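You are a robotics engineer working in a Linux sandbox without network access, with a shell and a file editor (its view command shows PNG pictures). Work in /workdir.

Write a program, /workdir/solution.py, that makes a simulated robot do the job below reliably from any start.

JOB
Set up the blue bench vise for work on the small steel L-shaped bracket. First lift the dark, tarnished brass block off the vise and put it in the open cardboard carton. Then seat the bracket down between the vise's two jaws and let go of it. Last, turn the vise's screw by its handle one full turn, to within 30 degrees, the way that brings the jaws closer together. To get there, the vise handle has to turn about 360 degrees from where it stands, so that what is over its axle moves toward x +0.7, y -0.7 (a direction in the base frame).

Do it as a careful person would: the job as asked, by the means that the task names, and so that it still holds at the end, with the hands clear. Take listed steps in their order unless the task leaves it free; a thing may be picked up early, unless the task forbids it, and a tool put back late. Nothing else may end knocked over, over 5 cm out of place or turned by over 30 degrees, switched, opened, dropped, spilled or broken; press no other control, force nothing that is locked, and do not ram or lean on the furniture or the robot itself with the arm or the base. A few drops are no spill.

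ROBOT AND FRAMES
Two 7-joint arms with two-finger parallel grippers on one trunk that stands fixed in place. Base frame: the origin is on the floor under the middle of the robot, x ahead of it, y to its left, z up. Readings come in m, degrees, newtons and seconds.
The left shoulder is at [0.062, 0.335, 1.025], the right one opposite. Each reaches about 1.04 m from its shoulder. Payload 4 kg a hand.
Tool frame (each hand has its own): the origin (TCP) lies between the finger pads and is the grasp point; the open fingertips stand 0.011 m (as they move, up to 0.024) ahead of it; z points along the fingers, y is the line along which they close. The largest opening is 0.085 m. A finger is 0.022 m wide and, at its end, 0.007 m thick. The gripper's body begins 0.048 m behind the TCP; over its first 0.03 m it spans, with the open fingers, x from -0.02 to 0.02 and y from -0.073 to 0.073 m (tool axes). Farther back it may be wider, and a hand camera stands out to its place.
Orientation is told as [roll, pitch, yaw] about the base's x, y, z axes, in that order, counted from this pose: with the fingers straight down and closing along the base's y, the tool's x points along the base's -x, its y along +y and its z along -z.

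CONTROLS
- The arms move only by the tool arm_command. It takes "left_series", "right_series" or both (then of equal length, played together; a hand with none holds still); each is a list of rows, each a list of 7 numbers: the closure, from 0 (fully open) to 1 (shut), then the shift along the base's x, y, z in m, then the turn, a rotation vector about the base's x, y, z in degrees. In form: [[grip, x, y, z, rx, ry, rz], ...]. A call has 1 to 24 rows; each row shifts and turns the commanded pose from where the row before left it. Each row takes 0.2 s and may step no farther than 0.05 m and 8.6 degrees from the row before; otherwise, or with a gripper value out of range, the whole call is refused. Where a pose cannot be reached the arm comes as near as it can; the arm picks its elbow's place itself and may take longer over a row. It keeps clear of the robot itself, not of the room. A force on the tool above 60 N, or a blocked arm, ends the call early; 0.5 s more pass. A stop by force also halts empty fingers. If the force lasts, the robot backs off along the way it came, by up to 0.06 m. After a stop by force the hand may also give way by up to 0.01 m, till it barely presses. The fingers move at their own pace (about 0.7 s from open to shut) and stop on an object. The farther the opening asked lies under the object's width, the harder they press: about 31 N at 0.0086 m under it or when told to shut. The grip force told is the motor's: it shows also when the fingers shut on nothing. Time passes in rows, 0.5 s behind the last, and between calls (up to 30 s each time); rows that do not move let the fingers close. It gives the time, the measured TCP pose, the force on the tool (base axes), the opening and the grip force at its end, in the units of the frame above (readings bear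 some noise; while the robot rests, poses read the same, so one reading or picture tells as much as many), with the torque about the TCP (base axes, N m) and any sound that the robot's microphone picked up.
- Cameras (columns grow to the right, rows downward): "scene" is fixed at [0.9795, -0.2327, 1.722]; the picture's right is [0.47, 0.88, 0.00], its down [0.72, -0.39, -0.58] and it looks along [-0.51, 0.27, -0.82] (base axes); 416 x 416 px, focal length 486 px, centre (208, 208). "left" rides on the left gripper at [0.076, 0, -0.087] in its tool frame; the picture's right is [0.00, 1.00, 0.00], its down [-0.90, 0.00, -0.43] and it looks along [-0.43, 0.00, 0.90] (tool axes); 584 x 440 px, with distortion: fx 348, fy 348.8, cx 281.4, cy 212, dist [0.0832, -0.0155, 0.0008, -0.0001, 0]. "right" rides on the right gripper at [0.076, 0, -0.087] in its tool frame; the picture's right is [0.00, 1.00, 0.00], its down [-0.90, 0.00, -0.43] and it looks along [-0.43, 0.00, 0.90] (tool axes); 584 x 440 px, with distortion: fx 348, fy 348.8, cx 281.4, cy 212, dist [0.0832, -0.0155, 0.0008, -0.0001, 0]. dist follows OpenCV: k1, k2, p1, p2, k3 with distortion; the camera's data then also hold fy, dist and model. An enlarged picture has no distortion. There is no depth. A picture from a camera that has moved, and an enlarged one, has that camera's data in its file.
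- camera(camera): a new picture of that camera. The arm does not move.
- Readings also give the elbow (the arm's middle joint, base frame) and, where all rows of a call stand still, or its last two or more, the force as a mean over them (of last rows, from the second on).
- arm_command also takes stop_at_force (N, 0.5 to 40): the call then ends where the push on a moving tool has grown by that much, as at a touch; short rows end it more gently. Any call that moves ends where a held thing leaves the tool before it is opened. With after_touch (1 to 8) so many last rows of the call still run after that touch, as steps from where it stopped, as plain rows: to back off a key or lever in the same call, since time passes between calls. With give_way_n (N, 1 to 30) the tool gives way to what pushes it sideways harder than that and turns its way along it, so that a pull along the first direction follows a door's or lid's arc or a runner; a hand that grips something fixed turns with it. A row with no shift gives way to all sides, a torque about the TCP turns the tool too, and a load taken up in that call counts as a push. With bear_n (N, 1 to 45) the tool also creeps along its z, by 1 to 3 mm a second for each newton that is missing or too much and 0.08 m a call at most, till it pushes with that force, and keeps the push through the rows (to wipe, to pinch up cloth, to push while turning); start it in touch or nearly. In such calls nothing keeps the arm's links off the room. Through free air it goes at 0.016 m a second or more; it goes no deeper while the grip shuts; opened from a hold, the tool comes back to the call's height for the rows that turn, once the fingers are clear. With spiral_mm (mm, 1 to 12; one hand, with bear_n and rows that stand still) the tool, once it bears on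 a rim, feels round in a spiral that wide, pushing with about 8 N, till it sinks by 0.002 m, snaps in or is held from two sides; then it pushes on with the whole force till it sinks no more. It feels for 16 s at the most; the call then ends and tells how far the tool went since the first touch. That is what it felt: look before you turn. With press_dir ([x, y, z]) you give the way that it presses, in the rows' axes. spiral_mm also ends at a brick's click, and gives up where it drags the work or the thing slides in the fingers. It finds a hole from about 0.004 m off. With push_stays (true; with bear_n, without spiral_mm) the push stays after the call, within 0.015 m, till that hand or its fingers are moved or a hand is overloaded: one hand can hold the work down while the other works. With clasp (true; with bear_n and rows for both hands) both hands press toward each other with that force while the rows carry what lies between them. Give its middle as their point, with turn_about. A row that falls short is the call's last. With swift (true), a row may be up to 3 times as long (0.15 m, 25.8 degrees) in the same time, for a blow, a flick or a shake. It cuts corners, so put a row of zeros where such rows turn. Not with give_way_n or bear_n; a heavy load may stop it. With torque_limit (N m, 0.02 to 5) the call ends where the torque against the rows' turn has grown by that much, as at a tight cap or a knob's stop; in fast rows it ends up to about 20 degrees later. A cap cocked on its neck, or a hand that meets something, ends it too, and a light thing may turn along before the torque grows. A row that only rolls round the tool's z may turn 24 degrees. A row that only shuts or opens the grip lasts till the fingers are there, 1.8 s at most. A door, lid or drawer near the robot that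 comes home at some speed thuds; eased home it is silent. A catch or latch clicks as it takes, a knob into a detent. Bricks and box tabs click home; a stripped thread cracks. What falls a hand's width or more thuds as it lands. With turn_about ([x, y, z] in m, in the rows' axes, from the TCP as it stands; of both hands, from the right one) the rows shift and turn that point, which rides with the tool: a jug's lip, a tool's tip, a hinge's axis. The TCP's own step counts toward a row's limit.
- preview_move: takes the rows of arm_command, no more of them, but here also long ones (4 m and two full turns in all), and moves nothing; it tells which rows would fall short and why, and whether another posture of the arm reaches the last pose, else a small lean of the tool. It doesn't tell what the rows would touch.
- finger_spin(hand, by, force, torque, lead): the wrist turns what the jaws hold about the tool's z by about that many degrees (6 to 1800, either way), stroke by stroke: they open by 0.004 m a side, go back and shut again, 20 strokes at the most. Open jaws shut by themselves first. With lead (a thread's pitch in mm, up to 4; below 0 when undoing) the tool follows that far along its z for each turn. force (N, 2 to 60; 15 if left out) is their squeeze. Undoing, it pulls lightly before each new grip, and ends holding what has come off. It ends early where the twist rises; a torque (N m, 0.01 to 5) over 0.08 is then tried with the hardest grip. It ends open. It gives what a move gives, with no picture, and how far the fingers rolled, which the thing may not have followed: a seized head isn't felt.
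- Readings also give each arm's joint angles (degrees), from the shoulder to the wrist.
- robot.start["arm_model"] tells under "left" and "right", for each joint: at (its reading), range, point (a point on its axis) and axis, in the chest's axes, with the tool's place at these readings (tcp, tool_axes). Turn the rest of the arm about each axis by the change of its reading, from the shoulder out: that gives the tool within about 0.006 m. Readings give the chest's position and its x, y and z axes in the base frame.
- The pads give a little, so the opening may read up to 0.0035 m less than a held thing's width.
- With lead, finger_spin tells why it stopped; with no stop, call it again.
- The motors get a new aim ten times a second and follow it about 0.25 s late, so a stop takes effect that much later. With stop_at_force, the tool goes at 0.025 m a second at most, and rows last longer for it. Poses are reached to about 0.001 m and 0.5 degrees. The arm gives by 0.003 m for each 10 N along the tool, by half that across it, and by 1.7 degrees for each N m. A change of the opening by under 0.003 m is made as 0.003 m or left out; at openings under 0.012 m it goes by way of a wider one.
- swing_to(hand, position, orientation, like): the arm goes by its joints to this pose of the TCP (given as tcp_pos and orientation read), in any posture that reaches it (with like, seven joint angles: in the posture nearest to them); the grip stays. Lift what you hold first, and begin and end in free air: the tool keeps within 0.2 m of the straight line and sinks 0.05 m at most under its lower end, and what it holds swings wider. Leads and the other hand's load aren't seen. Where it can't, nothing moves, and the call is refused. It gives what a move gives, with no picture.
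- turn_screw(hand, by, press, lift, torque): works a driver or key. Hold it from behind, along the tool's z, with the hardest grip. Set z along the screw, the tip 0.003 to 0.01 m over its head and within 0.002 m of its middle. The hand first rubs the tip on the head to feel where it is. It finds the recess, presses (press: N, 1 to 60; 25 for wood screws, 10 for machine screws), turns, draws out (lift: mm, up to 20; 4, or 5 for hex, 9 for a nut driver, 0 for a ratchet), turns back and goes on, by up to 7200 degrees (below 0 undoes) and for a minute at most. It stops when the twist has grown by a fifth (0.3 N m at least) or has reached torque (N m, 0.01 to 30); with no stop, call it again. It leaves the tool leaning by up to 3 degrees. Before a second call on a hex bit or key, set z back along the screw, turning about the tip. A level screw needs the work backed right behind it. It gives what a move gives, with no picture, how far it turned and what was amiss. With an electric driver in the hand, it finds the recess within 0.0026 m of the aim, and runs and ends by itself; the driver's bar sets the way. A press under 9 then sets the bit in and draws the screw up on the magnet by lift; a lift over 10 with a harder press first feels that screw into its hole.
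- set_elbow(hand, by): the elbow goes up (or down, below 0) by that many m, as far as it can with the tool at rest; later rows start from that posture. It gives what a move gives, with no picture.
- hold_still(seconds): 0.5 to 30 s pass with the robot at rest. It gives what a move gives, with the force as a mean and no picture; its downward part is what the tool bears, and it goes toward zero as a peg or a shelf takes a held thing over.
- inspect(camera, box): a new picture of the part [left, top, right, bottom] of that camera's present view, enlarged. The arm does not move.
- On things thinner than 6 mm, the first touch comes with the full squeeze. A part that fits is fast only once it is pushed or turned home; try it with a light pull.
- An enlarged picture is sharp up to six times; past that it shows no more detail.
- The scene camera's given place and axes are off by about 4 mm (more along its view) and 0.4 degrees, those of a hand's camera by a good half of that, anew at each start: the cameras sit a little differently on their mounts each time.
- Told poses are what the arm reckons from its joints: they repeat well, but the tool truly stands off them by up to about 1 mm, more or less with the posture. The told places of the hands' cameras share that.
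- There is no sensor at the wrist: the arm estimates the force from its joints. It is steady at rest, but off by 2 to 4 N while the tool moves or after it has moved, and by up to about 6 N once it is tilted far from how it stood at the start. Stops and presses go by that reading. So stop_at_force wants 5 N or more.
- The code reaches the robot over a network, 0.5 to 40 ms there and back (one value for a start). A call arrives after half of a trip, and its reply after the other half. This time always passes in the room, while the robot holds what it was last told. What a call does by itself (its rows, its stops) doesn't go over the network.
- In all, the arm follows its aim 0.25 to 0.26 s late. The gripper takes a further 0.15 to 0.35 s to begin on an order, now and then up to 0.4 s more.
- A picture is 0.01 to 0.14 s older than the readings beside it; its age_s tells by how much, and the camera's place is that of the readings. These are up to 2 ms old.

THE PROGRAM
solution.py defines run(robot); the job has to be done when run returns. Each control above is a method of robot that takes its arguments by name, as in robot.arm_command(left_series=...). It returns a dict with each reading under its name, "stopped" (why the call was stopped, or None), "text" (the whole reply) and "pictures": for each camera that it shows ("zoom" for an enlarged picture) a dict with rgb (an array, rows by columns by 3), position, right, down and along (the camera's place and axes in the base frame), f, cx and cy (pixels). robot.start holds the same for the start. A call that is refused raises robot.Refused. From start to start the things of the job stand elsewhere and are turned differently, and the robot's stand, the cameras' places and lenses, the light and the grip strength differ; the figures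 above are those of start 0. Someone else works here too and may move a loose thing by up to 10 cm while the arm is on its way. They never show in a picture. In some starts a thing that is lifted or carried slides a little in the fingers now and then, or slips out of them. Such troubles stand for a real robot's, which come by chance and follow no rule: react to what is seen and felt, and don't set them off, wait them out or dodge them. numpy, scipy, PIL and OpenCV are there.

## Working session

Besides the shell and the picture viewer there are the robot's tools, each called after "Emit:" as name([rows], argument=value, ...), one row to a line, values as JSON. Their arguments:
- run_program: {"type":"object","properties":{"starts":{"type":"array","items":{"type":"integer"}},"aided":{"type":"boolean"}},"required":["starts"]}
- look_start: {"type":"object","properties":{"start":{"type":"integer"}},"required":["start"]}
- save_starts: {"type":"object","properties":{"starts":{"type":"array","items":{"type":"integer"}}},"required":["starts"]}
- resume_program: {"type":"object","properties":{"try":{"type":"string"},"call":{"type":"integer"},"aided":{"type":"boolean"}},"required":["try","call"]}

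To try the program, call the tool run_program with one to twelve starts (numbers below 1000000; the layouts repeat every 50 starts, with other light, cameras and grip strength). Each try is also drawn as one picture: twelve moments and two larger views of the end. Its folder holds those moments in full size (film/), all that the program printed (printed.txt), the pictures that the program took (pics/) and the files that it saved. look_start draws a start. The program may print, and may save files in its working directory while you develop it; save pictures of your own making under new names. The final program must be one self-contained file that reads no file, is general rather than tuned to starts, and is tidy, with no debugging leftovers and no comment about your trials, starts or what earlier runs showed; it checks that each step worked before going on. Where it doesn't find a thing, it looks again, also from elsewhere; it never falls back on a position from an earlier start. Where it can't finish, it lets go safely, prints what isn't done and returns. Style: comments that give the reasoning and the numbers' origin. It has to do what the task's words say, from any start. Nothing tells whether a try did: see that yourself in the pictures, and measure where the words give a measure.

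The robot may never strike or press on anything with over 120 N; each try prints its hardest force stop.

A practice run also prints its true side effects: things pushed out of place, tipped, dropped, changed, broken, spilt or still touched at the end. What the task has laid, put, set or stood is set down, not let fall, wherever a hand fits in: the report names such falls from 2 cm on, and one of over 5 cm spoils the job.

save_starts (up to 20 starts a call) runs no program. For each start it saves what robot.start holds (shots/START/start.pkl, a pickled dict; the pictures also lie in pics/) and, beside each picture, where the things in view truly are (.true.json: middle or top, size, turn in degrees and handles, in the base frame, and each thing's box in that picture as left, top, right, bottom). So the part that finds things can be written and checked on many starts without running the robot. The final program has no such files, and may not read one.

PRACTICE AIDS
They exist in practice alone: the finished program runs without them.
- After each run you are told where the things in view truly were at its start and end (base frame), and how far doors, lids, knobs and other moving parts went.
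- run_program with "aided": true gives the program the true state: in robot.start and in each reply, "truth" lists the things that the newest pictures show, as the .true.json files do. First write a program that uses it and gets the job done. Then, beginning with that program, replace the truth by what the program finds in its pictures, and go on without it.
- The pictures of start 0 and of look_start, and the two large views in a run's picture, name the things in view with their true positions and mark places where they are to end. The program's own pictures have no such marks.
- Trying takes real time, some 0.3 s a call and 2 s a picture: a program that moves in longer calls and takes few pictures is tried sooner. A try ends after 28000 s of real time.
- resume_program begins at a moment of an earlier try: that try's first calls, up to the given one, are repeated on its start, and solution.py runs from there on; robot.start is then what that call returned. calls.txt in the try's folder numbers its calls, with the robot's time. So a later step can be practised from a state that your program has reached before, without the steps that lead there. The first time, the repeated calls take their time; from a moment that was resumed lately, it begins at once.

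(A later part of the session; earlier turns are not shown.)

```bash
cd /workdir; cat src/a_geom.py src/b_shapes.py
```

```text
import contextlib
import itertools

import cv2
import numpy as np
from scipy.spatial.transform import Rotation

MM = 0.001
X, Y, Z = np.eye(3)


# ---------------------------------------------------------------- geometry
# A pose is a 4 x 4 matrix; most functions also take stacks of them. A shape is an array of boxes
# (x0, x1, y0, y1, z0, z1, edge radius), and a solid is a pair (pose, shape).

def shape(*boxes):
    """Boxes given in mm, with or without an edge radius."""
    return np.array([(*box, 0)[:7] for box in boxes], float) * MM


def unit(v):
    return v / (np.linalg.norm(v, axis=-1, keepdims=True) + 1e-12)


def shift(v):
    v = np.asarray(v, float)
    pose = np.tile(np.eye(4), (*v.shape[:-1], 1, 1))
    pose[..., :3, 3] = v
    return pose


def turn(rotvec):
    """Rotation by a rotation vector in degrees."""
    rotvec = np.asarray(rotvec, float)
    pose = shift(np.zeros_like(rotvec))
    pose[..., :3, :3] = Rotation.from_rotvec(rotvec, degrees=True).as_matrix()
    return pose


def turned(pose, rotvec):
    """The pose turned on the spot, about the base's axes."""
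    result = turn(rotvec) @ pose
    result[..., :3, 3] = pose[..., :3, 3]
    return result


def inverse(pose):
    result = shift(-np.einsum("...ji,...j->...i", pose[..., :3, :3], pose[..., :3, 3]))
    result[..., :3, :3] = np.swapaxes(pose[..., :3, :3], -1, -2)
    return result


def place_of(pose):
    return pose[..., :3, 3]


def rotvec_between(a, b):
    change = b[..., :3, :3] @ np.swapaxes(a[..., :3, :3], -1, -2)
    return Rotation.from_matrix(change).as_rotvec(degrees=True)


def distance(a, b):
    return np.linalg.norm(place_of(a) - place_of(b), axis=-1)


def angle_between(a, b):
    return np.degrees(np.arccos(np.clip((unit(a) * unit(b)).sum(-1), -1, 1)))


def line(a, b, step, wind=0):
    """Poses from after a up to b, at most step and 8 degrees apart (a row may turn 8.6). The
    tool's z swings the shortest way, and the tool rolls about it, with wind extra turns."""
    swing = unit(np.cross(a[:3, 2], b[:3, 2])) * angle_between(a[:3, 2], b[:3, 2])
    rest = inverse(turn(swing) @ a) @ b
    roll = np.degrees(np.arctan2(rest[1, 0], rest[0, 0])) + 360 * wind
    count = 1 + int(max(distance(a, b) / step, np.linalg.norm([*swing, roll]) / 8))
    shares = np.arange(1, count + 1)[:, None] / count
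    poses = turn(shares * swing) @ a @ turn(shares * roll * Z)
    poses[:, :3, 3] = place_of(a) + shares * (place_of(b) - place_of(a))
    return poses


def apply(pose, points):
    return points @ np.swapaxes(pose[..., :3, :3], -1, -2) + pose[..., None, :3, 3]


def corners(boxes):
    return np.array([c for box in boxes for c in itertools.product(*box[:6].reshape(3, 2))])


def grid(*axes):
    return np.stack(np.meshgrid(*axes, indexing="ij"), -1).reshape(-1, len(axes))


def inside(boxes, points):
    points = points[:, None]
    return ((points > boxes[:, 0:6:2]) & (points < boxes[:, 1:6:2])).all(2).any(1)


def hidden(eye, points, solids):
    """Which points a solid hides from the eye, or each from its own eye (slab test). The boxes are
    shrunk a little, so that a point on a box's own surface stays visible."""
    result = np.zeros(len(points), bool)
    for pose, boxes in solids:
        start = apply(inverse(pose), eye.reshape(-1, 3))[:, None]
        ray = apply(inverse(pose), points)[:, None] - start + 1e-12
        shrink = 0.2 * MM + 0.4 * boxes[:, 6:]
        a, b = (boxes[:, 0:6:2] + shrink - start) / ray, (boxes[:, 1:6:2] - shrink - start) / ray
        enter, leave = np.minimum(a, b).max(2), np.maximum(a, b).min(2)
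        result |= ((enter < leave) & (enter < 1) & (leave > 0)).any(1)
    return result


def gap(boxes, poses, solids, enough=0.007):
    """Least distance from the shape, at each pose, to the solids; below 0 where they overlap, and
    no more than enough. Two boxes are apart along one of their six axes or their cross products."""
    def middle_and_half(b):
        return (b[:, 1:6:2] + b[:, 0:6:2]) / 2, (b[:, 1:6:2] - b[:, 0:6:2]) / 2

    middle, half = middle_and_half(boxes)
    least = np.full(len(poses), enough)
    for pose, others in solids:
        rows = np.moveaxis((inverse(pose) @ poses)[:, :3], 0, 1)
        centres = rows[..., :3] @ middle.T + rows[..., 3:]
        extents = np.abs(rows[..., :3]) @ half.T
        low, high = centres - extents, centres + extents
        lowest, highest = low.min((1, 2)), high.max((1, 2))
        for centre, size in zip(*middle_and_half(others)):
            start, end = centre - size - enough, centre + size + enough
            if (lowest > end).any() or (highest < start).any():
                continue
            i, j = np.nonzero(((low < end[:, None, None]) & (high > start[:, None, None])).all(0))
            r, own, off = rows[:, i, :3].transpose(0, 2, 1), half[j].T, centres[:, i, j]
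            off, a, size = off - centre[:, None], np.abs(r), size[:, None]
            after, before = [1, 2, 0], [2, 0, 1]
            crossed = (np.abs(off[before, None] * r[after] - off[after, None] * r[before])
                       - size[after, None] * a[before] - size[before, None] * a[after]
                       - own[after] * a[:, before] - own[before] * a[:, after] - 1e-6)
            apart = np.vstack([np.abs(off) - size - extents[:, i, j],
                               np.abs((off[:, None] * r).sum(0)) - own - (size[:, None] * a).sum(0),
                               *crossed / np.sqrt(np.maximum(1 - a ** 2, 1e-9))])
            np.minimum.at(least, i, apart.max(0))
    return least


# ---------------------------------------------------------------- the things and the hand
# Sizes are in mm, measured in calibrated pictures.

# The vise's frame lies on the bench under the middle of the gap; y runs along the screw, away from
# the handle, and z up.
VISE_BODY = shape((-50, 50, 20, 50, 76, 110, 4),       # fixed jaw
                  (-30, 30, 25, 97, 0, 82, 10),        # its pillar
                  (-56, 56, -10, 110, 0, 14, 3))       # base plate
VISE_SLIDE = shape((-50, 50, -48, -20, 76, 110, 4),    # moving jaw
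                   (-30, 30, -48, -23, 17, 85, 12),    # its foot
                   (-15, 15, -86, 30, 43, 71, 2))      # the beam, which is the floor of the gap
PLATE_TOP, BEAM_TOP, JAW_TOP = 14 * MM, 71 * MM, 110 * MM
# The crank's frame lies where its bar crosses the axle, with x toward the knob.
AXLE = np.array([0, -100, 33]) * MM
CRANK = shape((-60, 60, -5, 5, -5, 5, 5), (47, 63, -48, -1, -8, 8, 8))
KNOB = np.array([55, -32, 0]) * MM    # where to hold it: the fingertips then miss the bar by 6 mm
KNOB_WIDTH, KNOB_CLEAR = 16 * MM, 40 * MM    # the fingers' opening on it, and to come and go
SCREW_PITCH = 5 * MM

# The carton's frame lies on the bench; those of the block and the bracket in their middles.
CARTON = shape((-62.5, 62.5, -42.5, -39.5, 0, 70), (-62.5, 62.5, 39.5, 42.5, 0, 70),
               (-62.5, -59.5, -39.5, 39.5, 0, 70), (59.5, 62.5, -39.5, 39.5, 0, 70),
               (-59.5, 59.5, -39.5, 39.5, 0, 3))
CARTON_FLOOR, CARTON_TOP = 3 * MM, 70 * MM
BLOCK = shape((-14, 14, -35, 35, -14, 14, 1))
BRACKET = shape((-7, 7, -12.5, 12.5, -12.5, -10.5), (-7, 7, -12.5, -10.5, -10.5, 12.5))
# In the vise's frame, as it is bolted down: the bench, and the cabinets along its back.
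FURNITURE = shape((-1500, 1500, -40, 1000, -40, 0), (-1500, 1500, 400, 1000, 0, 800))

OPEN = 85 * MM
PAD_HALF_WIDTH = 11 * MM
FINGER_BOXES = 11    # so many boxes of the hand's shape, up to the knuckles, show in its camera
HAND_CAMERA = shift([0.076, 0, -0.087]) @ turn(-Y * 25.5)    # looks along its z, with -x down


def crank_poses(vise, angles):
    """A positive angle turns the top of the crank to the right and draws the jaw in."""
    return (vise @ shift(AXLE + np.multiply.outer(angles / 360 * SCREW_PITCH, Y))
            @ turn(np.multiply.outer(angles, Y)))


def knob_places(vise, angles):
    """Poses at the knob that keep the vise's orientation."""
    return crank_poses(vise, angles) @ shift(KNOB) @ turn(np.multiply.outer(-angles, Y))


def fingertip(width):
    """How far the tips stand ahead of the TCP: they swing on 57.5 mm links, 11 mm when open."""
    return (np.sqrt(57.5 ** 2 - (width / 2 / MM - 5.5) ** 2) - 33) * MM


def hand_shape(width, opening=0):
    """The hand in the tool frame, with all that the fingers sweep from width to a wider opening."""
    inner, outer, tip = width / 2 / MM, max(width, opening) / 2 / MM, fingertip(width) / MM
    span = max(66, outer + 31)
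    finger = [(-11, 11, inner, outer + 7, tip - 38, tip),                      # pad
              (-7.5, 7.5, inner + 7, outer + 13.5, tip - 44, tip - 5),         # its backing
              (-19.5, 19.5, inner * 0.9, outer + 14, -52, tip - 38),           # inner link
              (-13.5, 13.5, inner + 14, outer + 31, -52, tip - 44),            # outer link
              (-13.5, 13.5, inner + 14, span, -54, tip - 62)]                  # and its elbow
    mirrored = [(x0, x1, -y1, -y0, z0, z1) for x0, x1, y0, y1, z0, z1 in finger]
    return shape(*finger, *mirrored,
                 (-20, 20, -span, span, -92, -48),                             # knuckles
                 (-40, 40, -42, 42, -300, -88), (-58, -35, -18, 18, -130, -85),    # body, plug
                 (40, 88, -48, 48, -180, -130), (40, 100, -16, 16, -122, -78))     # cameras


class Hold:
    """A way to pinch a thing: along which axis, and which of its boxes. Enough is the share of
    those boxes that should lie between the pads."""

    def __init__(self, boxes, axis, enough):
        self.axis, self.enough = axis, enough
        self.points = np.vstack([grid(*np.linspace(box[0:6:2], box[1:6:2], 9)[1::2].T)
                                 for box in boxes])
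        self.middle = self.points.mean(0)
        self.width = np.ptp(corners(boxes) @ axis)
        # 9 mm a side cover the error of sight. 4 mm a side let go, but under 12 mm the gripper
        # goes by way of a wider opening, which a tight place has no room for.
        self.wide = min(self.width + 18 * MM, OPEN)
        self.loose = max(self.width + 8 * MM, 14 * MM)


# Each of these lies in the same way on every face that can be down; the first is the usual one.
BLOCK_HOLDS = [Hold(BLOCK, X, 0.2), Hold(BLOCK, Z, 0.2), Hold(BLOCK, Y, 0.5)]
BRACKET_HOLDS = [Hold(BRACKET, X, 0.4), Hold(BRACKET[1:], Y, 0.75), Hold(BRACKET[:1], Z, 0.75)]
```

```bash
cd /workdir; cat src/c_see.py
```

```text
# ---------------------------------------------------------------- seeing

CIRCLE = turn(np.outer(np.arange(0, 360, 20), Z))[:, :2, 0]


class Outline:
    """Points along the edges of a shape."""

    def __init__(self, boxes, spacing):
        self.boxes = boxes
        rows = []
        for box, axis in itertools.product(boxes, range(3)):
            radius = box[6]
            core = box[:6].reshape(3, 2) + [radius, -radius]
            count = round((core[axis, 1] - core[axis, 0]) / spacing)
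            along, first, second = np.roll(np.eye(3), -axis, 0)
            for i, j, k in itertools.product((0, 1), (0, 1), range(count)):
                point = (along * np.interp(k + 0.5, (0, count), core[axis])
                         + first * core[(axis + 1) % 3, i] + second * core[(axis + 2) % 3, j])
                rows.append((point, along, first * (2 * i - 1), second * (2 * j - 1), [radius] * 3))
        rows = np.array(rows)
        # Only outer edges, which have one of the four quadrants round them filled, show reliably.
        filled = sum(inside(boxes, rows[:, 0] + 0.1 * MM * (a * rows[:, 2] + b * rows[:, 3]))
                     for a in (1, -1) for b in (1, -1))
        self.rows = rows[(filled == 1) | (rows[:, 4, 0] > 0)]

    def seen(self, view, pose):
        """The edge points (and directions, both in the shape's frame) that face the view. A rounded
        edge shows only as a contour, one radius out from the box's core."""
        points, along, first, second, radius = self.rows.transpose(1, 0, 2)
        ray = points - apply(inverse(pose), view.eye[None])
        outward = unit(np.cross(ray, along))
        outward *= np.sign((outward * (first + second)).sum(1, keepdims=True))
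        contour = (ray * first).sum(1) * (ray * second).sum(1) < 0
        points = points + outward * radius
        keep = contour | (radius[:, 0] == 0)
        keep[keep] = ~hidden(view.eye, apply(pose, points[keep]), [(pose, self.boxes)])
        return points[keep], along[keep]


class View:
    """A picture with its camera, and for each edge direction the distance to the nearest edge."""
    BINS = 12

    def __init__(self, picture, eye_error=np.zeros(3), cover=()):
        self.rgb, self.f = picture["rgb"], picture["f"]
        self.centre = np.array([picture["cx"], picture["cy"]]) - 0.5    # pixel middles are whole
        if "dist" in picture:
            def matrix(fy):
                return np.array([[self.f, 0, self.centre[0]], [0, fy, self.centre[1]], [0, 0, 1]])
            maps = cv2.initUndistortRectifyMap(matrix(picture["fy"]), np.array(picture["dist"]), None,
                                               matrix(self.f), self.rgb.shape[1::-1], cv2.CV_32FC1)
            self.rgb = cv2.remap(self.rgb, *maps, cv2.INTER_LINEAR, borderMode=cv2.BORDER_REPLICATE)
        self.eye = np.array(picture["position"]) + eye_error
        self.axes = np.array([picture["right"], picture["down"], picture["along"]])
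        self.size = np.array(self.rgb.shape[1::-1])
        self.cover = list(cover)    # the solids that ride with the camera: fingers, then load
        # In logarithms an edge is as strong in the shade as in the light; the 12 damps the grain.
        self.log = cv2.GaussianBlur(np.log(self.rgb.astype(np.float32) + 12), (0, 0), 1.0)
        self.edge_distance = self._edge_distances()
        # Warmth (red over blue), greenness and brightness.
        self.tint = self.log @ np.float32([[1, -1, 1 / 3], [0, 2, 1 / 3], [-1, -1, 1 / 3]])

    def _edge_distances(self):
        def slopes(image):
            return [cv2.Sobel(image, cv2.CV_32F, *order) / 8 for order in ((1, 0), (0, 1))]

        dx, dy = slopes(self.log)
        # Shadows and wood grain are soft: they are as steep in a blurred picture as in the sharp.
        sharp = np.hypot(dx, dy) - np.hypot(*slopes(cv2.GaussianBlur(self.log, (0, 0), 3)))
        strongest = np.hypot(dx, dy).argmax(2)[..., None]
        dx, dy, sharp = (np.take_along_axis(d, strongest, 2)[..., 0] for d in (dx, dy, sharp))
        # The camera's grain is alike in all greys, so in logarithms it grows toward the dark. Most
        # pixels show only grain, and an edge must be twice as steep.
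        brightness = np.exp(self.log).mean(2)
        grain = np.quantile(np.hypot(dx, dy) * brightness, 0.3) / brightness
        scale = 1000 / np.maximum(2 * grain, 0.02)
        edges = cv2.Canny((dx * scale).astype(np.int16), (dy * scale).astype(np.int16),
                          1000, 1500, L2gradient=True) > 0
        edges &= sharp > 0.012
        facing = np.arctan2(dy, dx) / np.pi * self.BINS
        layers = []
        for k in range(self.BINS):
            near = np.abs((facing - k + self.BINS / 2) % self.BINS - self.BINS / 2) < 1.2
            layers.append(cv2.distanceTransform((~(edges & near)).astype(np.uint8), cv2.DIST_L2, 5))
        return np.minimum(np.vstack(layers), 1000)

    def project(self, points):
        local = (points - self.eye) @ self.axes.T
        return self.centre + self.f * local[..., :2] / np.maximum(local[..., 2:], 0.01)

    def shows(self, points):
        pixels = self.project(points)
        return ((pixels > 2) & (pixels < self.size - 3)).all(-1)

    def mask(self, colour):
        return cv2.inRange(self.tint, *zip(*colour)) // 255

    def pixels(self, image, pixels):
        """The image's values at these pixels; zero outside it."""
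        within = np.clip(pixels.round(), 0, self.size - 1)
        values = image[within[..., 1].astype(int), within[..., 0].astype(int)]
        return values * (np.abs(within - pixels) < 1).all(-1)

    def sample(self, image, points):
        return self.pixels(image, self.project(points))

    def ring(self, image, middles, radius):
        """The image's mean on a ring round each middle, square to the view."""
        return self.sample(image, middles[..., None, :] + CIRCLE @ self.axes[:2] * radius).mean(-1)

    def rim(self, image, points, margin):
        """The image's mean just outside the silhouette of these points."""
        pixels = self.project(points)
        middle = pixels.mean(0)
        reach = ((pixels - middle) @ CIRCLE.T).max(0)
        reach += 1 + margin * self.f / np.linalg.norm(points[0] - self.eye)
        return self.pixels(image, middle + CIRCLE * reach[:, None]).mean()

    def blank(self, image, solids):
        """Set the image to zero where these solids show."""
        for pose, boxes in solids:
            for pixels in self.project(apply(pose, corners(boxes))).reshape(-1, 8, 2):
                cv2.fillConvexPoly(image, cv2.convexHull(pixels.round().astype(np.int32)), 0)
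        return image

    def support(self, points, along, poses, tolerance):
        """For each pose, how many of the edge points fall on a picture edge of their direction,
        and how many lie in the picture. The tolerance is in m, but never finer than the pixels."""
        world = apply(poses, points)
        pixels = self.project(world)
        middle = len(poses) // 2
        step = self.project(apply(poses[middle], points + along * MM)) - pixels[middle]
        layer = np.round(np.arctan2(step[:, 0], -step[:, 1]) / np.pi * self.BINS) % self.BINS
        within = ((pixels >= 0) & (pixels <= self.size - 1)).all(-1)
        pixels[..., 1] += layer * self.size[1]
        off = cv2.remap(self.edge_distance, pixels.astype(np.float32), None, cv2.INTER_LINEAR)
        spread = np.hypot(0.8, tolerance * self.f / np.linalg.norm(world[middle, 0] - self.eye))
        return (within * np.exp(-0.5 * (off / spread) ** 2)).sum(1), within.sum(1)


def match(outline, view, poses, tolerance, others=(), least=0.5):
    """The share of the outline that the view bears out, for poses that are much alike. What other
    solids hide doesn't count; but at least a given share should show, since a few lucky points
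    prove nothing."""
    pose = poses[len(poses) // 2]
    points, along = outline.seen(view, pose)
    free = ~hidden(view.eye, apply(pose, points), others)
    if not free.any():
        return np.zeros(len(poses))
    found, expected = view.support(points[free], along[free], poses, tolerance)
    return found / np.maximum(expected, least * len(points))


def refine(outline, view, pose, slides, spins, coarse, others=()):
    """Climb to the best match, sliding along and turning about the given axes (base frame), with a
    tolerance that halves from coarse to 0.3 mm."""
    lever = np.linalg.norm(outline.rows[:, 0], axis=1).mean()
    moves = grid(*[(-1, 0, 1)] * (len(slides) + len(spins)))
    slide = moves[:, :len(slides)] @ np.reshape(slides, (-1, 3))
    spin = np.degrees(moves[:, len(slides):] @ np.reshape(spins, (-1, 3)) / lever)
    stay = len(moves) // 2
    for tolerance in np.geomspace(coarse, 0.3 * MM, 1 + round(np.log2(coarse / 0.3 / MM))):
        for _ in range(10):
            poses = shift(slide * tolerance * 0.7) @ turned(pose, spin * tolerance * 0.7)
            scores = match(outline, view, poses, tolerance, others)
            if scores.max() <= scores[stay] + 1e-3:
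                break
            pose = poses[scores.argmax()]
    return pose


def mount_error(view, tool):
    """How far a hand camera truly sits from its told place, in the tool's axes, judged by where it
    shows the open pads. Their edges (mm): the grey side strip's four, and the rubber's far two."""
    ends = np.array([((11.7, 43.7, -27.4), (11.7, 43.7, 6.6)), ((11.7, 49, -27.4), (11.7, 49, 6.6)),
                     ((11.7, 43.7, -27.4), (11.7, 49, -27.4)), ((11.7, 43.7, 6.6), (11.7, 49, 6.6)),
                     ((-10.3, 42.5, -27.4), (-10.3, 42.5, 7)), ((-7, 42.5, 10), (9, 42.5, 10))]) * MM
    ends = np.vstack([ends, ends * [1, -1, 1]])
    points = np.linspace(ends[:, 0], ends[:, 1], 17)[1::2].reshape(-1, 3)
    along = np.tile(unit(ends[:, 1] - ends[:, 0]), (8, 1))
    offset = np.zeros(3)
    for step, tolerance in ((1.2 * MM, 0.8 * MM), (0.2 * MM, 0.2 * MM)):
        offsets = offset + grid(*[np.arange(-7, 8) * step] * 3)
        offset = offsets[view.support(points, along, tool @ shift(offsets), tolerance)[0].argmax()]
    return -offset
```

```bash
cd /workdir; cat src/d_plan.py
```

```text
# ---------------------------------------------------------------- planning
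# Every choice is scored by a sum of costs. Each is 0 up to a good value and 1 at its limit, and
# soars past that; so a sum under FEASIBLE has no limit broken by more than a hair.

FEASIBLE = 10
SIDES = {"left": 1, "right": -1}
UPPER_ARM, FOREARM, WRIST_TO_TCP = 0.4208, 0.3143, 0.3095    # from the arm model's joint points
SHOULDER = np.array([0.06, 0.335, 1.025])
STRIDE = 0.025    # of a row in free air: 0.125 m/s
RANDOM = np.random.default_rng(0)


def beyond(value, good, limit):
    share = np.maximum((value - good) / (limit - good), 0)
    return np.minimum(share, 1) ** 2 + 20 * np.maximum(share - 1, 0)


def other_side(side):
    return "left" if side == "right" else "right"


def shoulder(side):
    return SHOULDER * [1, SIDES[side], 1]


def parked(side):
    """Beside the trunk, out of the other arm's way, with the wrist in the middle of its range."""
    outward = turn(Z * 50 * SIDES[side])
    return shift(shoulder(side)) @ outward @ shift([0.33, 0, 0.2]) @ turn(X * 180)


def strain(side, tools):
    """Cost of these tool poses to the arm, with its elbow up. It spans 0.735 m when straight;
    its wrist bends by 117 degrees at most and rolls by 175."""
    fingers, camera_side = tools[..., :3, 2], tools[..., :3, 0]
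    to_wrist = place_of(tools) - WRIST_TO_TCP * fingers - shoulder(side)
    span = np.linalg.norm(to_wrist, axis=-1, keepdims=True)
    out = to_wrist / span
    up = unit(Z - out * out[..., 2:])
    along = np.minimum((UPPER_ARM ** 2 - FOREARM ** 2 + span ** 2) / (2 * span), UPPER_ARM)
    forearm = unit(to_wrist - along * out - np.sqrt(UPPER_ARM ** 2 - along ** 2) * up)
    bend = angle_between(forearm, fingers)
    roll = angle_between(camera_side, unit(np.cross(np.cross(fingers, forearm), fingers)))
    # A wrist that is straight or bent upward flips over on the way.
    droop = (np.cross(forearm, fingers) * np.cross(up, out)).sum(-1)
    return (beyond(span[..., 0], 0.70, 0.73) + beyond(span[..., 0], 0.38, 0.28)
            + beyond(bend, 100, 114) + beyond(roll, 80, 165) + 2 * beyond(droop, 0.35, -0.35)
            + 0.5 * beyond(angle_between(fingers, -Z), 10, 75))


def detour(a, b):
    return 4 * distance(a, b) + np.linalg.norm(rotvec_between(a, b), axis=-1) / 90


def evolve(cost, spread, families=24, brood=60, rounds=40):
    """The genes of least cost. The best of many random draws each found a family, whose children
    scatter the way its best children went, and so follow narrow valleys (as in CMA-ES). Poor
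    families die out. A gene whose spread is 0 is a choice, drawn once from 0 to 1."""
    spread = np.array(spread, float)
    size = len(spread)
    genes = np.where(spread > 0, RANDOM.normal(size=(3000, size)) * spread,
                     RANDOM.random((3000, size)))
    costs = cost(genes)
    founders = np.argsort(costs)[:families]
    best, least = genes[founders], costs[founders]
    middle, scatter = best, np.tile(0.5 * np.eye(size), (families, 1, 1))
    for alive in np.geomspace(families, 2, rounds).round().astype(int):
        keep = np.argsort(least)[:alive]
        best, least, middle, scatter = best[keep], least[keep], middle[keep], scatter[keep]
        steps = RANDOM.normal(size=(alive, brood, size)) @ np.linalg.cholesky(scatter).mT
        genes = middle[:, None] + steps * spread
        costs = cost(genes.reshape(-1, size)).reshape(alive, brood)
        family, order = np.arange(alive), np.argsort(costs)
        better = costs.min(1) < least
        best[better], least[better] = genes[family, order[:, 0]][better], costs.min(1)[better]
        elite = steps[family[:, None], order[:, :brood // 7]]
        middle = middle + elite.mean(1) * spread
        scatter = 0.6 * scatter + 0.4 * elite.mT @ elite / (brood // 7)
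    return best[[least.argmin()]]


class Site:
    """A level place on its owner to lay a thing: the thing's middle within room (x, y) of the
    place's, square to it within about skew degrees, behind walls of some height."""

    def __init__(self, owner, middle, room, skew, walls):
        self.owner, self.middle, self.room = owner, np.array(middle), np.array(room)
        self.skew, self.walls = skew, walls

    def frame(self):
        return self.owner.pose @ shift(self.middle)

    def spread(self):
        return [*self.room / 2, 0, self.skew, 0]

    def poses(self, thing, genes):
        """Genes: x, y, quarter turns, skew, and which face is down."""
        rest = (genes[:, 4] * len(thing.rest_costs)).astype(int)
        poses = turn(np.outer(90 * np.floor(4 * genes[:, 2]) + genes[:, 3], Z)) @ thing.rests[rest]
        poses[:, :2, 3] = genes[:, :2]
        cost = 0.5 * beyond(np.abs(genes[:, :2]), 0, self.room).sum(1) + thing.rest_costs[rest]
        return self.frame() @ thing.standing(poses), cost


class Move:
    """One way into a place and out again: the tool's pose there, and the shift out to free air."""

    def __init__(self, side, hold, grasp, tool, way, cost):
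        self.side, self.hold, self.grasp = side, hold, grasp    # the tool in the thing's frame
        self.tool, self.way, self.cost = tool, way, cost

    def raised(self):
        return shift(self.way) @ self.tool

    def first(self):
        return Move(self.side, self.hold, self.grasp[0], self.tool[0], self.way[0], self.cost[0])


class Planner:
    """Chooses grasps, placings, viewpoints and paths among the solids of a scene."""
    # Genes: which way round, pitch about the closing line, shift across and along the fingers,
    # two angles of misalignment, and the slant of the way out.
    PICK = [0, 35, 8 * MM, 6 * MM, 3, 3, 0.4]
    # Genes after those of the site: two angles of tilt, and the slant of the way out.
    PLACE = [7, 7, 0.4]

    def __init__(self, scene, arms):
        self.scene, self.arms = scene, arms
        self.failures = []    # tool poses at which something went wrong

    def solids(self, side, without=None):
        idle_hand = parked(other_side(side)), shape((-100, 140, -120, 120, -400, 50))
        vise = self.scene.vise.pose
        return self.scene.solids(without) + [idle_hand] + ([] if vise is None else [(vise, FURNITURE)])

    def change_of_hands(self, side):
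        return 0.4 * (self.arms.active == other_side(side))

    def repetition(self, tools):
        """What went wrong once is better tried in another way, by some 15 degrees or more."""
        return sum(np.exp(-(detour(failure, tools) / 0.17) ** 2) for failure in self.failures)

    def access(self, side, thing, hold, grasp, tool, slant, rise, opening, slack=0.0):
        """The way out is straight up, or slanted toward the fingers' own line."""
        slant = np.clip(slant, 0, 1)[:, None]
        way = unit((1 - slant) * Z - slant * tool[:, :3, 2])
        way *= rise / np.maximum(way[:, 2:], 0.5)
        hand, solids = hand_shape(hold.width, opening), self.solids(side, thing)
        cost = strain(side, tool) + strain(side, shift(way) @ tool) + 0.5 * slant[:, 0]
        cost += self.scene.clutter.cost(apply(tool, corners(hand)))
        cost += self.repetition(tool) + self.repetition(shift(way) @ tool)

        def least_gap(boxes, poses, shares):
            steps = np.vstack([shift(way * share) @ poses for share in shares])
            return gap(boxes, steps, solids).reshape(len(shares), -1).min(0)

        # The thing itself is meant to touch the floor, so its way is checked from just above it.
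        least = np.minimum(least_gap(hand, tool, (0, 0.3, 0.65)),
                           least_gap(thing.boxes, tool @ inverse(grasp), (0.12, 0.5)) + slack)
        return Move(side, hold, grasp, tool, way, cost + 2 * beyond(least, 6 * MM, 1 * MM))

    def reach_for(self, side, thing, hold, grasp, tool, slant):
        # Slack: a thing may well lie against something before it is picked up.
        return self.access(side, thing, hold, grasp, tool, slant, 0.06, hold.wide, slack=5 * MM)

    def pick(self, side, thing, hold, poses, genes):
        closing = np.where(genes[:, :1] > 0.5, hold.axis, -hold.axis)
        fingers = unit(np.cross(closing, np.cross(closing, poses[..., 2, :3] + 1e-4)))
        tip = fingertip(hold.width)
        grasp = shift(np.tile(hold.middle, (len(genes), 1)))
        grasp[:, :3, :3] = np.stack([np.cross(closing, fingers), closing, fingers], 2)
        grasp = grasp @ turn(np.outer(genes[:, 1], Y))
        grasp = grasp @ shift(np.outer(genes[:, 2], X) + np.outer(genes[:, 3] - tip, Z))
        # The closing pads square the thing up, so at the end of its reach the hand may come askew.
        tool = poses @ grasp @ turn(np.outer(genes[:, 4], X) + np.outer(genes[:, 5], Z))
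        move = self.reach_for(side, thing, hold, grasp, tool, genes[:, 6])
        move.cost += 4 * beyond(np.hypot(genes[:, 4], genes[:, 5]), 0, 13)

        x, _, z = apply(inverse(grasp), hold.points).T
        depth = np.minimum(PAD_HALF_WIDTH - np.abs(x), tip - z)
        between = np.clip(0.5 + depth / (6 * MM), 0, 1).mean(0)
        move.cost += 2 * beyond(between / hold.enough, 1, 0.4) + beyond(depth.max(0), 6 * MM, 0)
        move.cost += beyond(np.abs(genes[:, 2]), 0, 30 * MM)    # off its middle, a thing twists
        to_thing = gap(hand_shape(hold.wide), inverse(poses) @ tool, [(np.eye(4), thing.boxes)])
        move.cost += 2 * beyond(to_thing, 5 * MM, 2 * MM)
        return move

    def place(self, side, thing, hold, grasp, site, genes):
        """A thing set down at a tilt of up to 22 degrees rocks flat: that is half of what would
        tip the block or the bracket over."""
        poses, cost = site.poses(thing, genes)
        tilt = np.c_[genes[:, 5:7], np.zeros(len(genes))]
        tilted = thing.standing(turned(poses, tilt), site.frame()[2, 3])
        rise = max(site.walls + 0.02, 0.06)
        move = self.access(side, thing, hold, grasp, tilted @ grasp, genes[:, 7], rise, hold.loose)
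        move.cost += cost + 2 * beyond(np.linalg.norm(tilt, axis=1), 0, 22)
        move.cost += beyond(tilted[:, 2, 3] - poses[:, 2, 3], 0, 9 * MM)
        flat_gap = gap(thing.boxes, shift(Z * 0.01) @ poses, self.solids(side, thing))
        move.cost += beyond(flat_gap, 5 * MM, 1.5 * MM)
        return move, poses

    def best_placing(self, site):
        """The best placing of the load as it is held; of like ones, the nearest."""
        side, load = self.arms.active, self.arms.load
        now = self.arms.pose(side)

        def placing(genes):
            grasp = np.tile(load.grasp, (len(genes), 1, 1))
            return self.place(side, load.thing, load.hold, grasp, site, genes)[0]

        def cost(genes):
            move = placing(genes)
            return move.cost + detour(now, move.raised())

        return placing(evolve(cost, site.spread() + self.PLACE)).first()

    def best_transfer(self, thing, site, source=None, afterwards=None):
        """The best pick and placing, from where the thing lies or from anywhere on a source site.
        Afterwards is a pick that has to be possible once the thing has been laid down."""
        first, second = len(self.PICK), len(self.PICK) + len(site.spread() + self.PLACE)

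        def transfer(genes, side, hold):
            poses, cost = source.poses(thing, genes[:, second:]) if source else (thing.pose, 0)
            pick = self.pick(side, thing, hold, poses, genes)
            place, laid = self.place(side, thing, hold, pick.grasp, site, genes[:, first:])
            pick.cost += cost
            if afterwards:
                grasp = np.tile(afterwards.grasp, (len(genes), 1, 1))
                place.cost += self.reach_for(afterwards.side, thing, afterwards.hold, grasp,
                                             laid @ grasp, np.zeros(len(genes))).cost
            return pick, place

        spread = self.PICK + site.spread() + self.PLACE + (source.spread() if source else [])
        lying = thing.rests[0] if source else thing.pose
        plans = []
        for side, hold in itertools.product(SIDES, thing.holds):
            if abs(lying[2, :3] @ hold.axis) < 0.75:    # the pads can't close from top and bottom
                genes = evolve(lambda g: sum(m.cost for m in transfer(g, side, hold)), spread)
                plans.append([move.first() for move in transfer(genes, side, hold)])
        return min(plans, key=lambda plan: plan[0].cost + plan[1].cost + self.change_of_hands(plan[0].side))

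    def free_air(self, side, tools):
        """Cost of passing near things: 25 mm cover what a moving arm cuts off its corners."""
        hand, load = self.arms.shape(side), self.arms.load
        room = gap(hand, tools, self.solids(side, load and load.thing), enough=25 * MM)
        return (2 * beyond(room, 25 * MM, 4 * MM)
                + self.scene.clutter.cost(apply(tools, corners(hand)) - Z * 15 * MM))

    def over_floor(self, tools):
        """A load stays over the bench, where it could be picked up again if it fell."""
        if not self.arms.load:
            return 0
        return 2 * beyond((inverse(self.scene.vise.pose) @ tools)[:, 1, 3], 0, -0.1)

    def best_view(self, thing, points, away, direction):
        """The hand and tool pose whose camera shows these points of a thing best, from about that
        far away and in about that direction."""
        target, load = points.mean(0), self.arms.load
        # The target sits above the picture's middle, clear of the fingers and their load.
        offset = np.array([-0.35 if load else -0.1, 0, -1])

        def viewing(genes):
            cameras = shift(target) @ turn(np.c_[genes[:, :2], np.zeros(len(genes))])
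            cameras = cameras @ turn(np.outer(genes[:, 2], Z)) @ turn(X * 180)
            return cameras @ shift(np.outer(away + genes[:, 3], offset))

        def cost(genes, side):
            cameras = viewing(genes)
            tools = cameras @ inverse(HAND_CAMERA)
            unseen = hidden(np.repeat(place_of(cameras), len(points), 0),
                            np.tile(points, (len(genes), 1)), self.scene.others(thing))
            return (2 * strain(side, tools) + self.free_air(side, tools) + self.over_floor(tools)
                    + 2 * beyond(angle_between(target - place_of(cameras), direction), 0, 60)
                    + beyond(np.abs(genes[:, 3]), 0, away / 2) + self.repetition(tools)
                    + 0.1 * detour(self.arms.pose(side), tools) + self.change_of_hands(side)
                    + 5 * unseen.reshape(len(genes), -1).mean(1))

        found = [(side, evolve(lambda g: cost(g, side), [25, 25, 90, away / 5], 6, 40, 15))
                 for side in ([self.arms.active] if load else SIDES)]
        side, genes = min(found, key=lambda pair: cost(pair[1], pair[0])[0])
        return side, viewing(genes)[0] @ inverse(HAND_CAMERA)

    def paths(self, side, start, goal):
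        """Ways from start to goal, best first, each with its cost of passing near things. They
        run straight, or higher, or drawn in toward the shoulder, and roll either way round."""
        top = max(start[2, 3], goal[2, 3])
        ways = []
        for wind, lift, level, draw in itertools.product(
                (0, -1, 1), (0, 0.02, 0.05, 0.1, 0.18), (False, True), (0, 0.06, 0.15)):
            a, b = (shift(Z * (lift + level * (top - end[2, 3]))
                          + draw * unit((shoulder(side) - place_of(end)) * [1, 1, 0])) @ end
                    for end in (start, goal))
            # The pause at each corner lets the arm, which lags by a row, get there.
            poses = np.vstack([line(start, a, STRIDE), a[None], line(a, b, STRIDE, wind), b[None],
                               line(b, goal, STRIDE)])
            near = self.free_air(side, poses)
            cost = near + strain(side, poses) + self.over_floor(poses)
            ways.append((cost.max() + 2 * cost.mean() + 0.05 * len(poses), near.max(), poses))
        return [way[1:] for way in sorted(ways, key=lambda way: way[0])]

    def best_cranking(self, side, angles):
        """The tool pose that holds the knob, relative to the knob's place. The tool keeps its
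        orientation while the knob turns between the pads, and leans to stay clear of the bar."""
        hand = hand_shape(KNOB_WIDTH, KNOB_CLEAR)
        vise = self.scene.vise.pose
        swept = (vise @ shift(AXLE), shape((-60, 60, -5, 5, -60, 60)))
        solids = self.solids(side, self.scene.crank) + [swept]
        leans = grid(np.arange(-40, 41, 5), np.arange(-25, 26, 5))    # sideways, and to the front
        # The pads' middle lies 5 mm ahead of the TCP.
        holds = (turn(np.outer(leans[:, 0], Y)) @ turn(np.outer(230 + leans[:, 1], X))
                 @ turn(-90 * Z) @ shift(-5 * MM * Z))
        costs = [strain(side, tools) + 2 * beyond(gap(hand, tools, solids), 6 * MM, 2 * MM)
                 + self.scene.clutter.cost(apply(tools, corners(hand)))
                 for tools in knob_places(vise, angles)[:, None] @ holds]
        cost = np.max(costs, 0) + beyond(np.abs(leans), 0, np.array([45, 30])).sum(1)
        return cost.min() + self.change_of_hands(side), side, holds[cost.argmin()]
```

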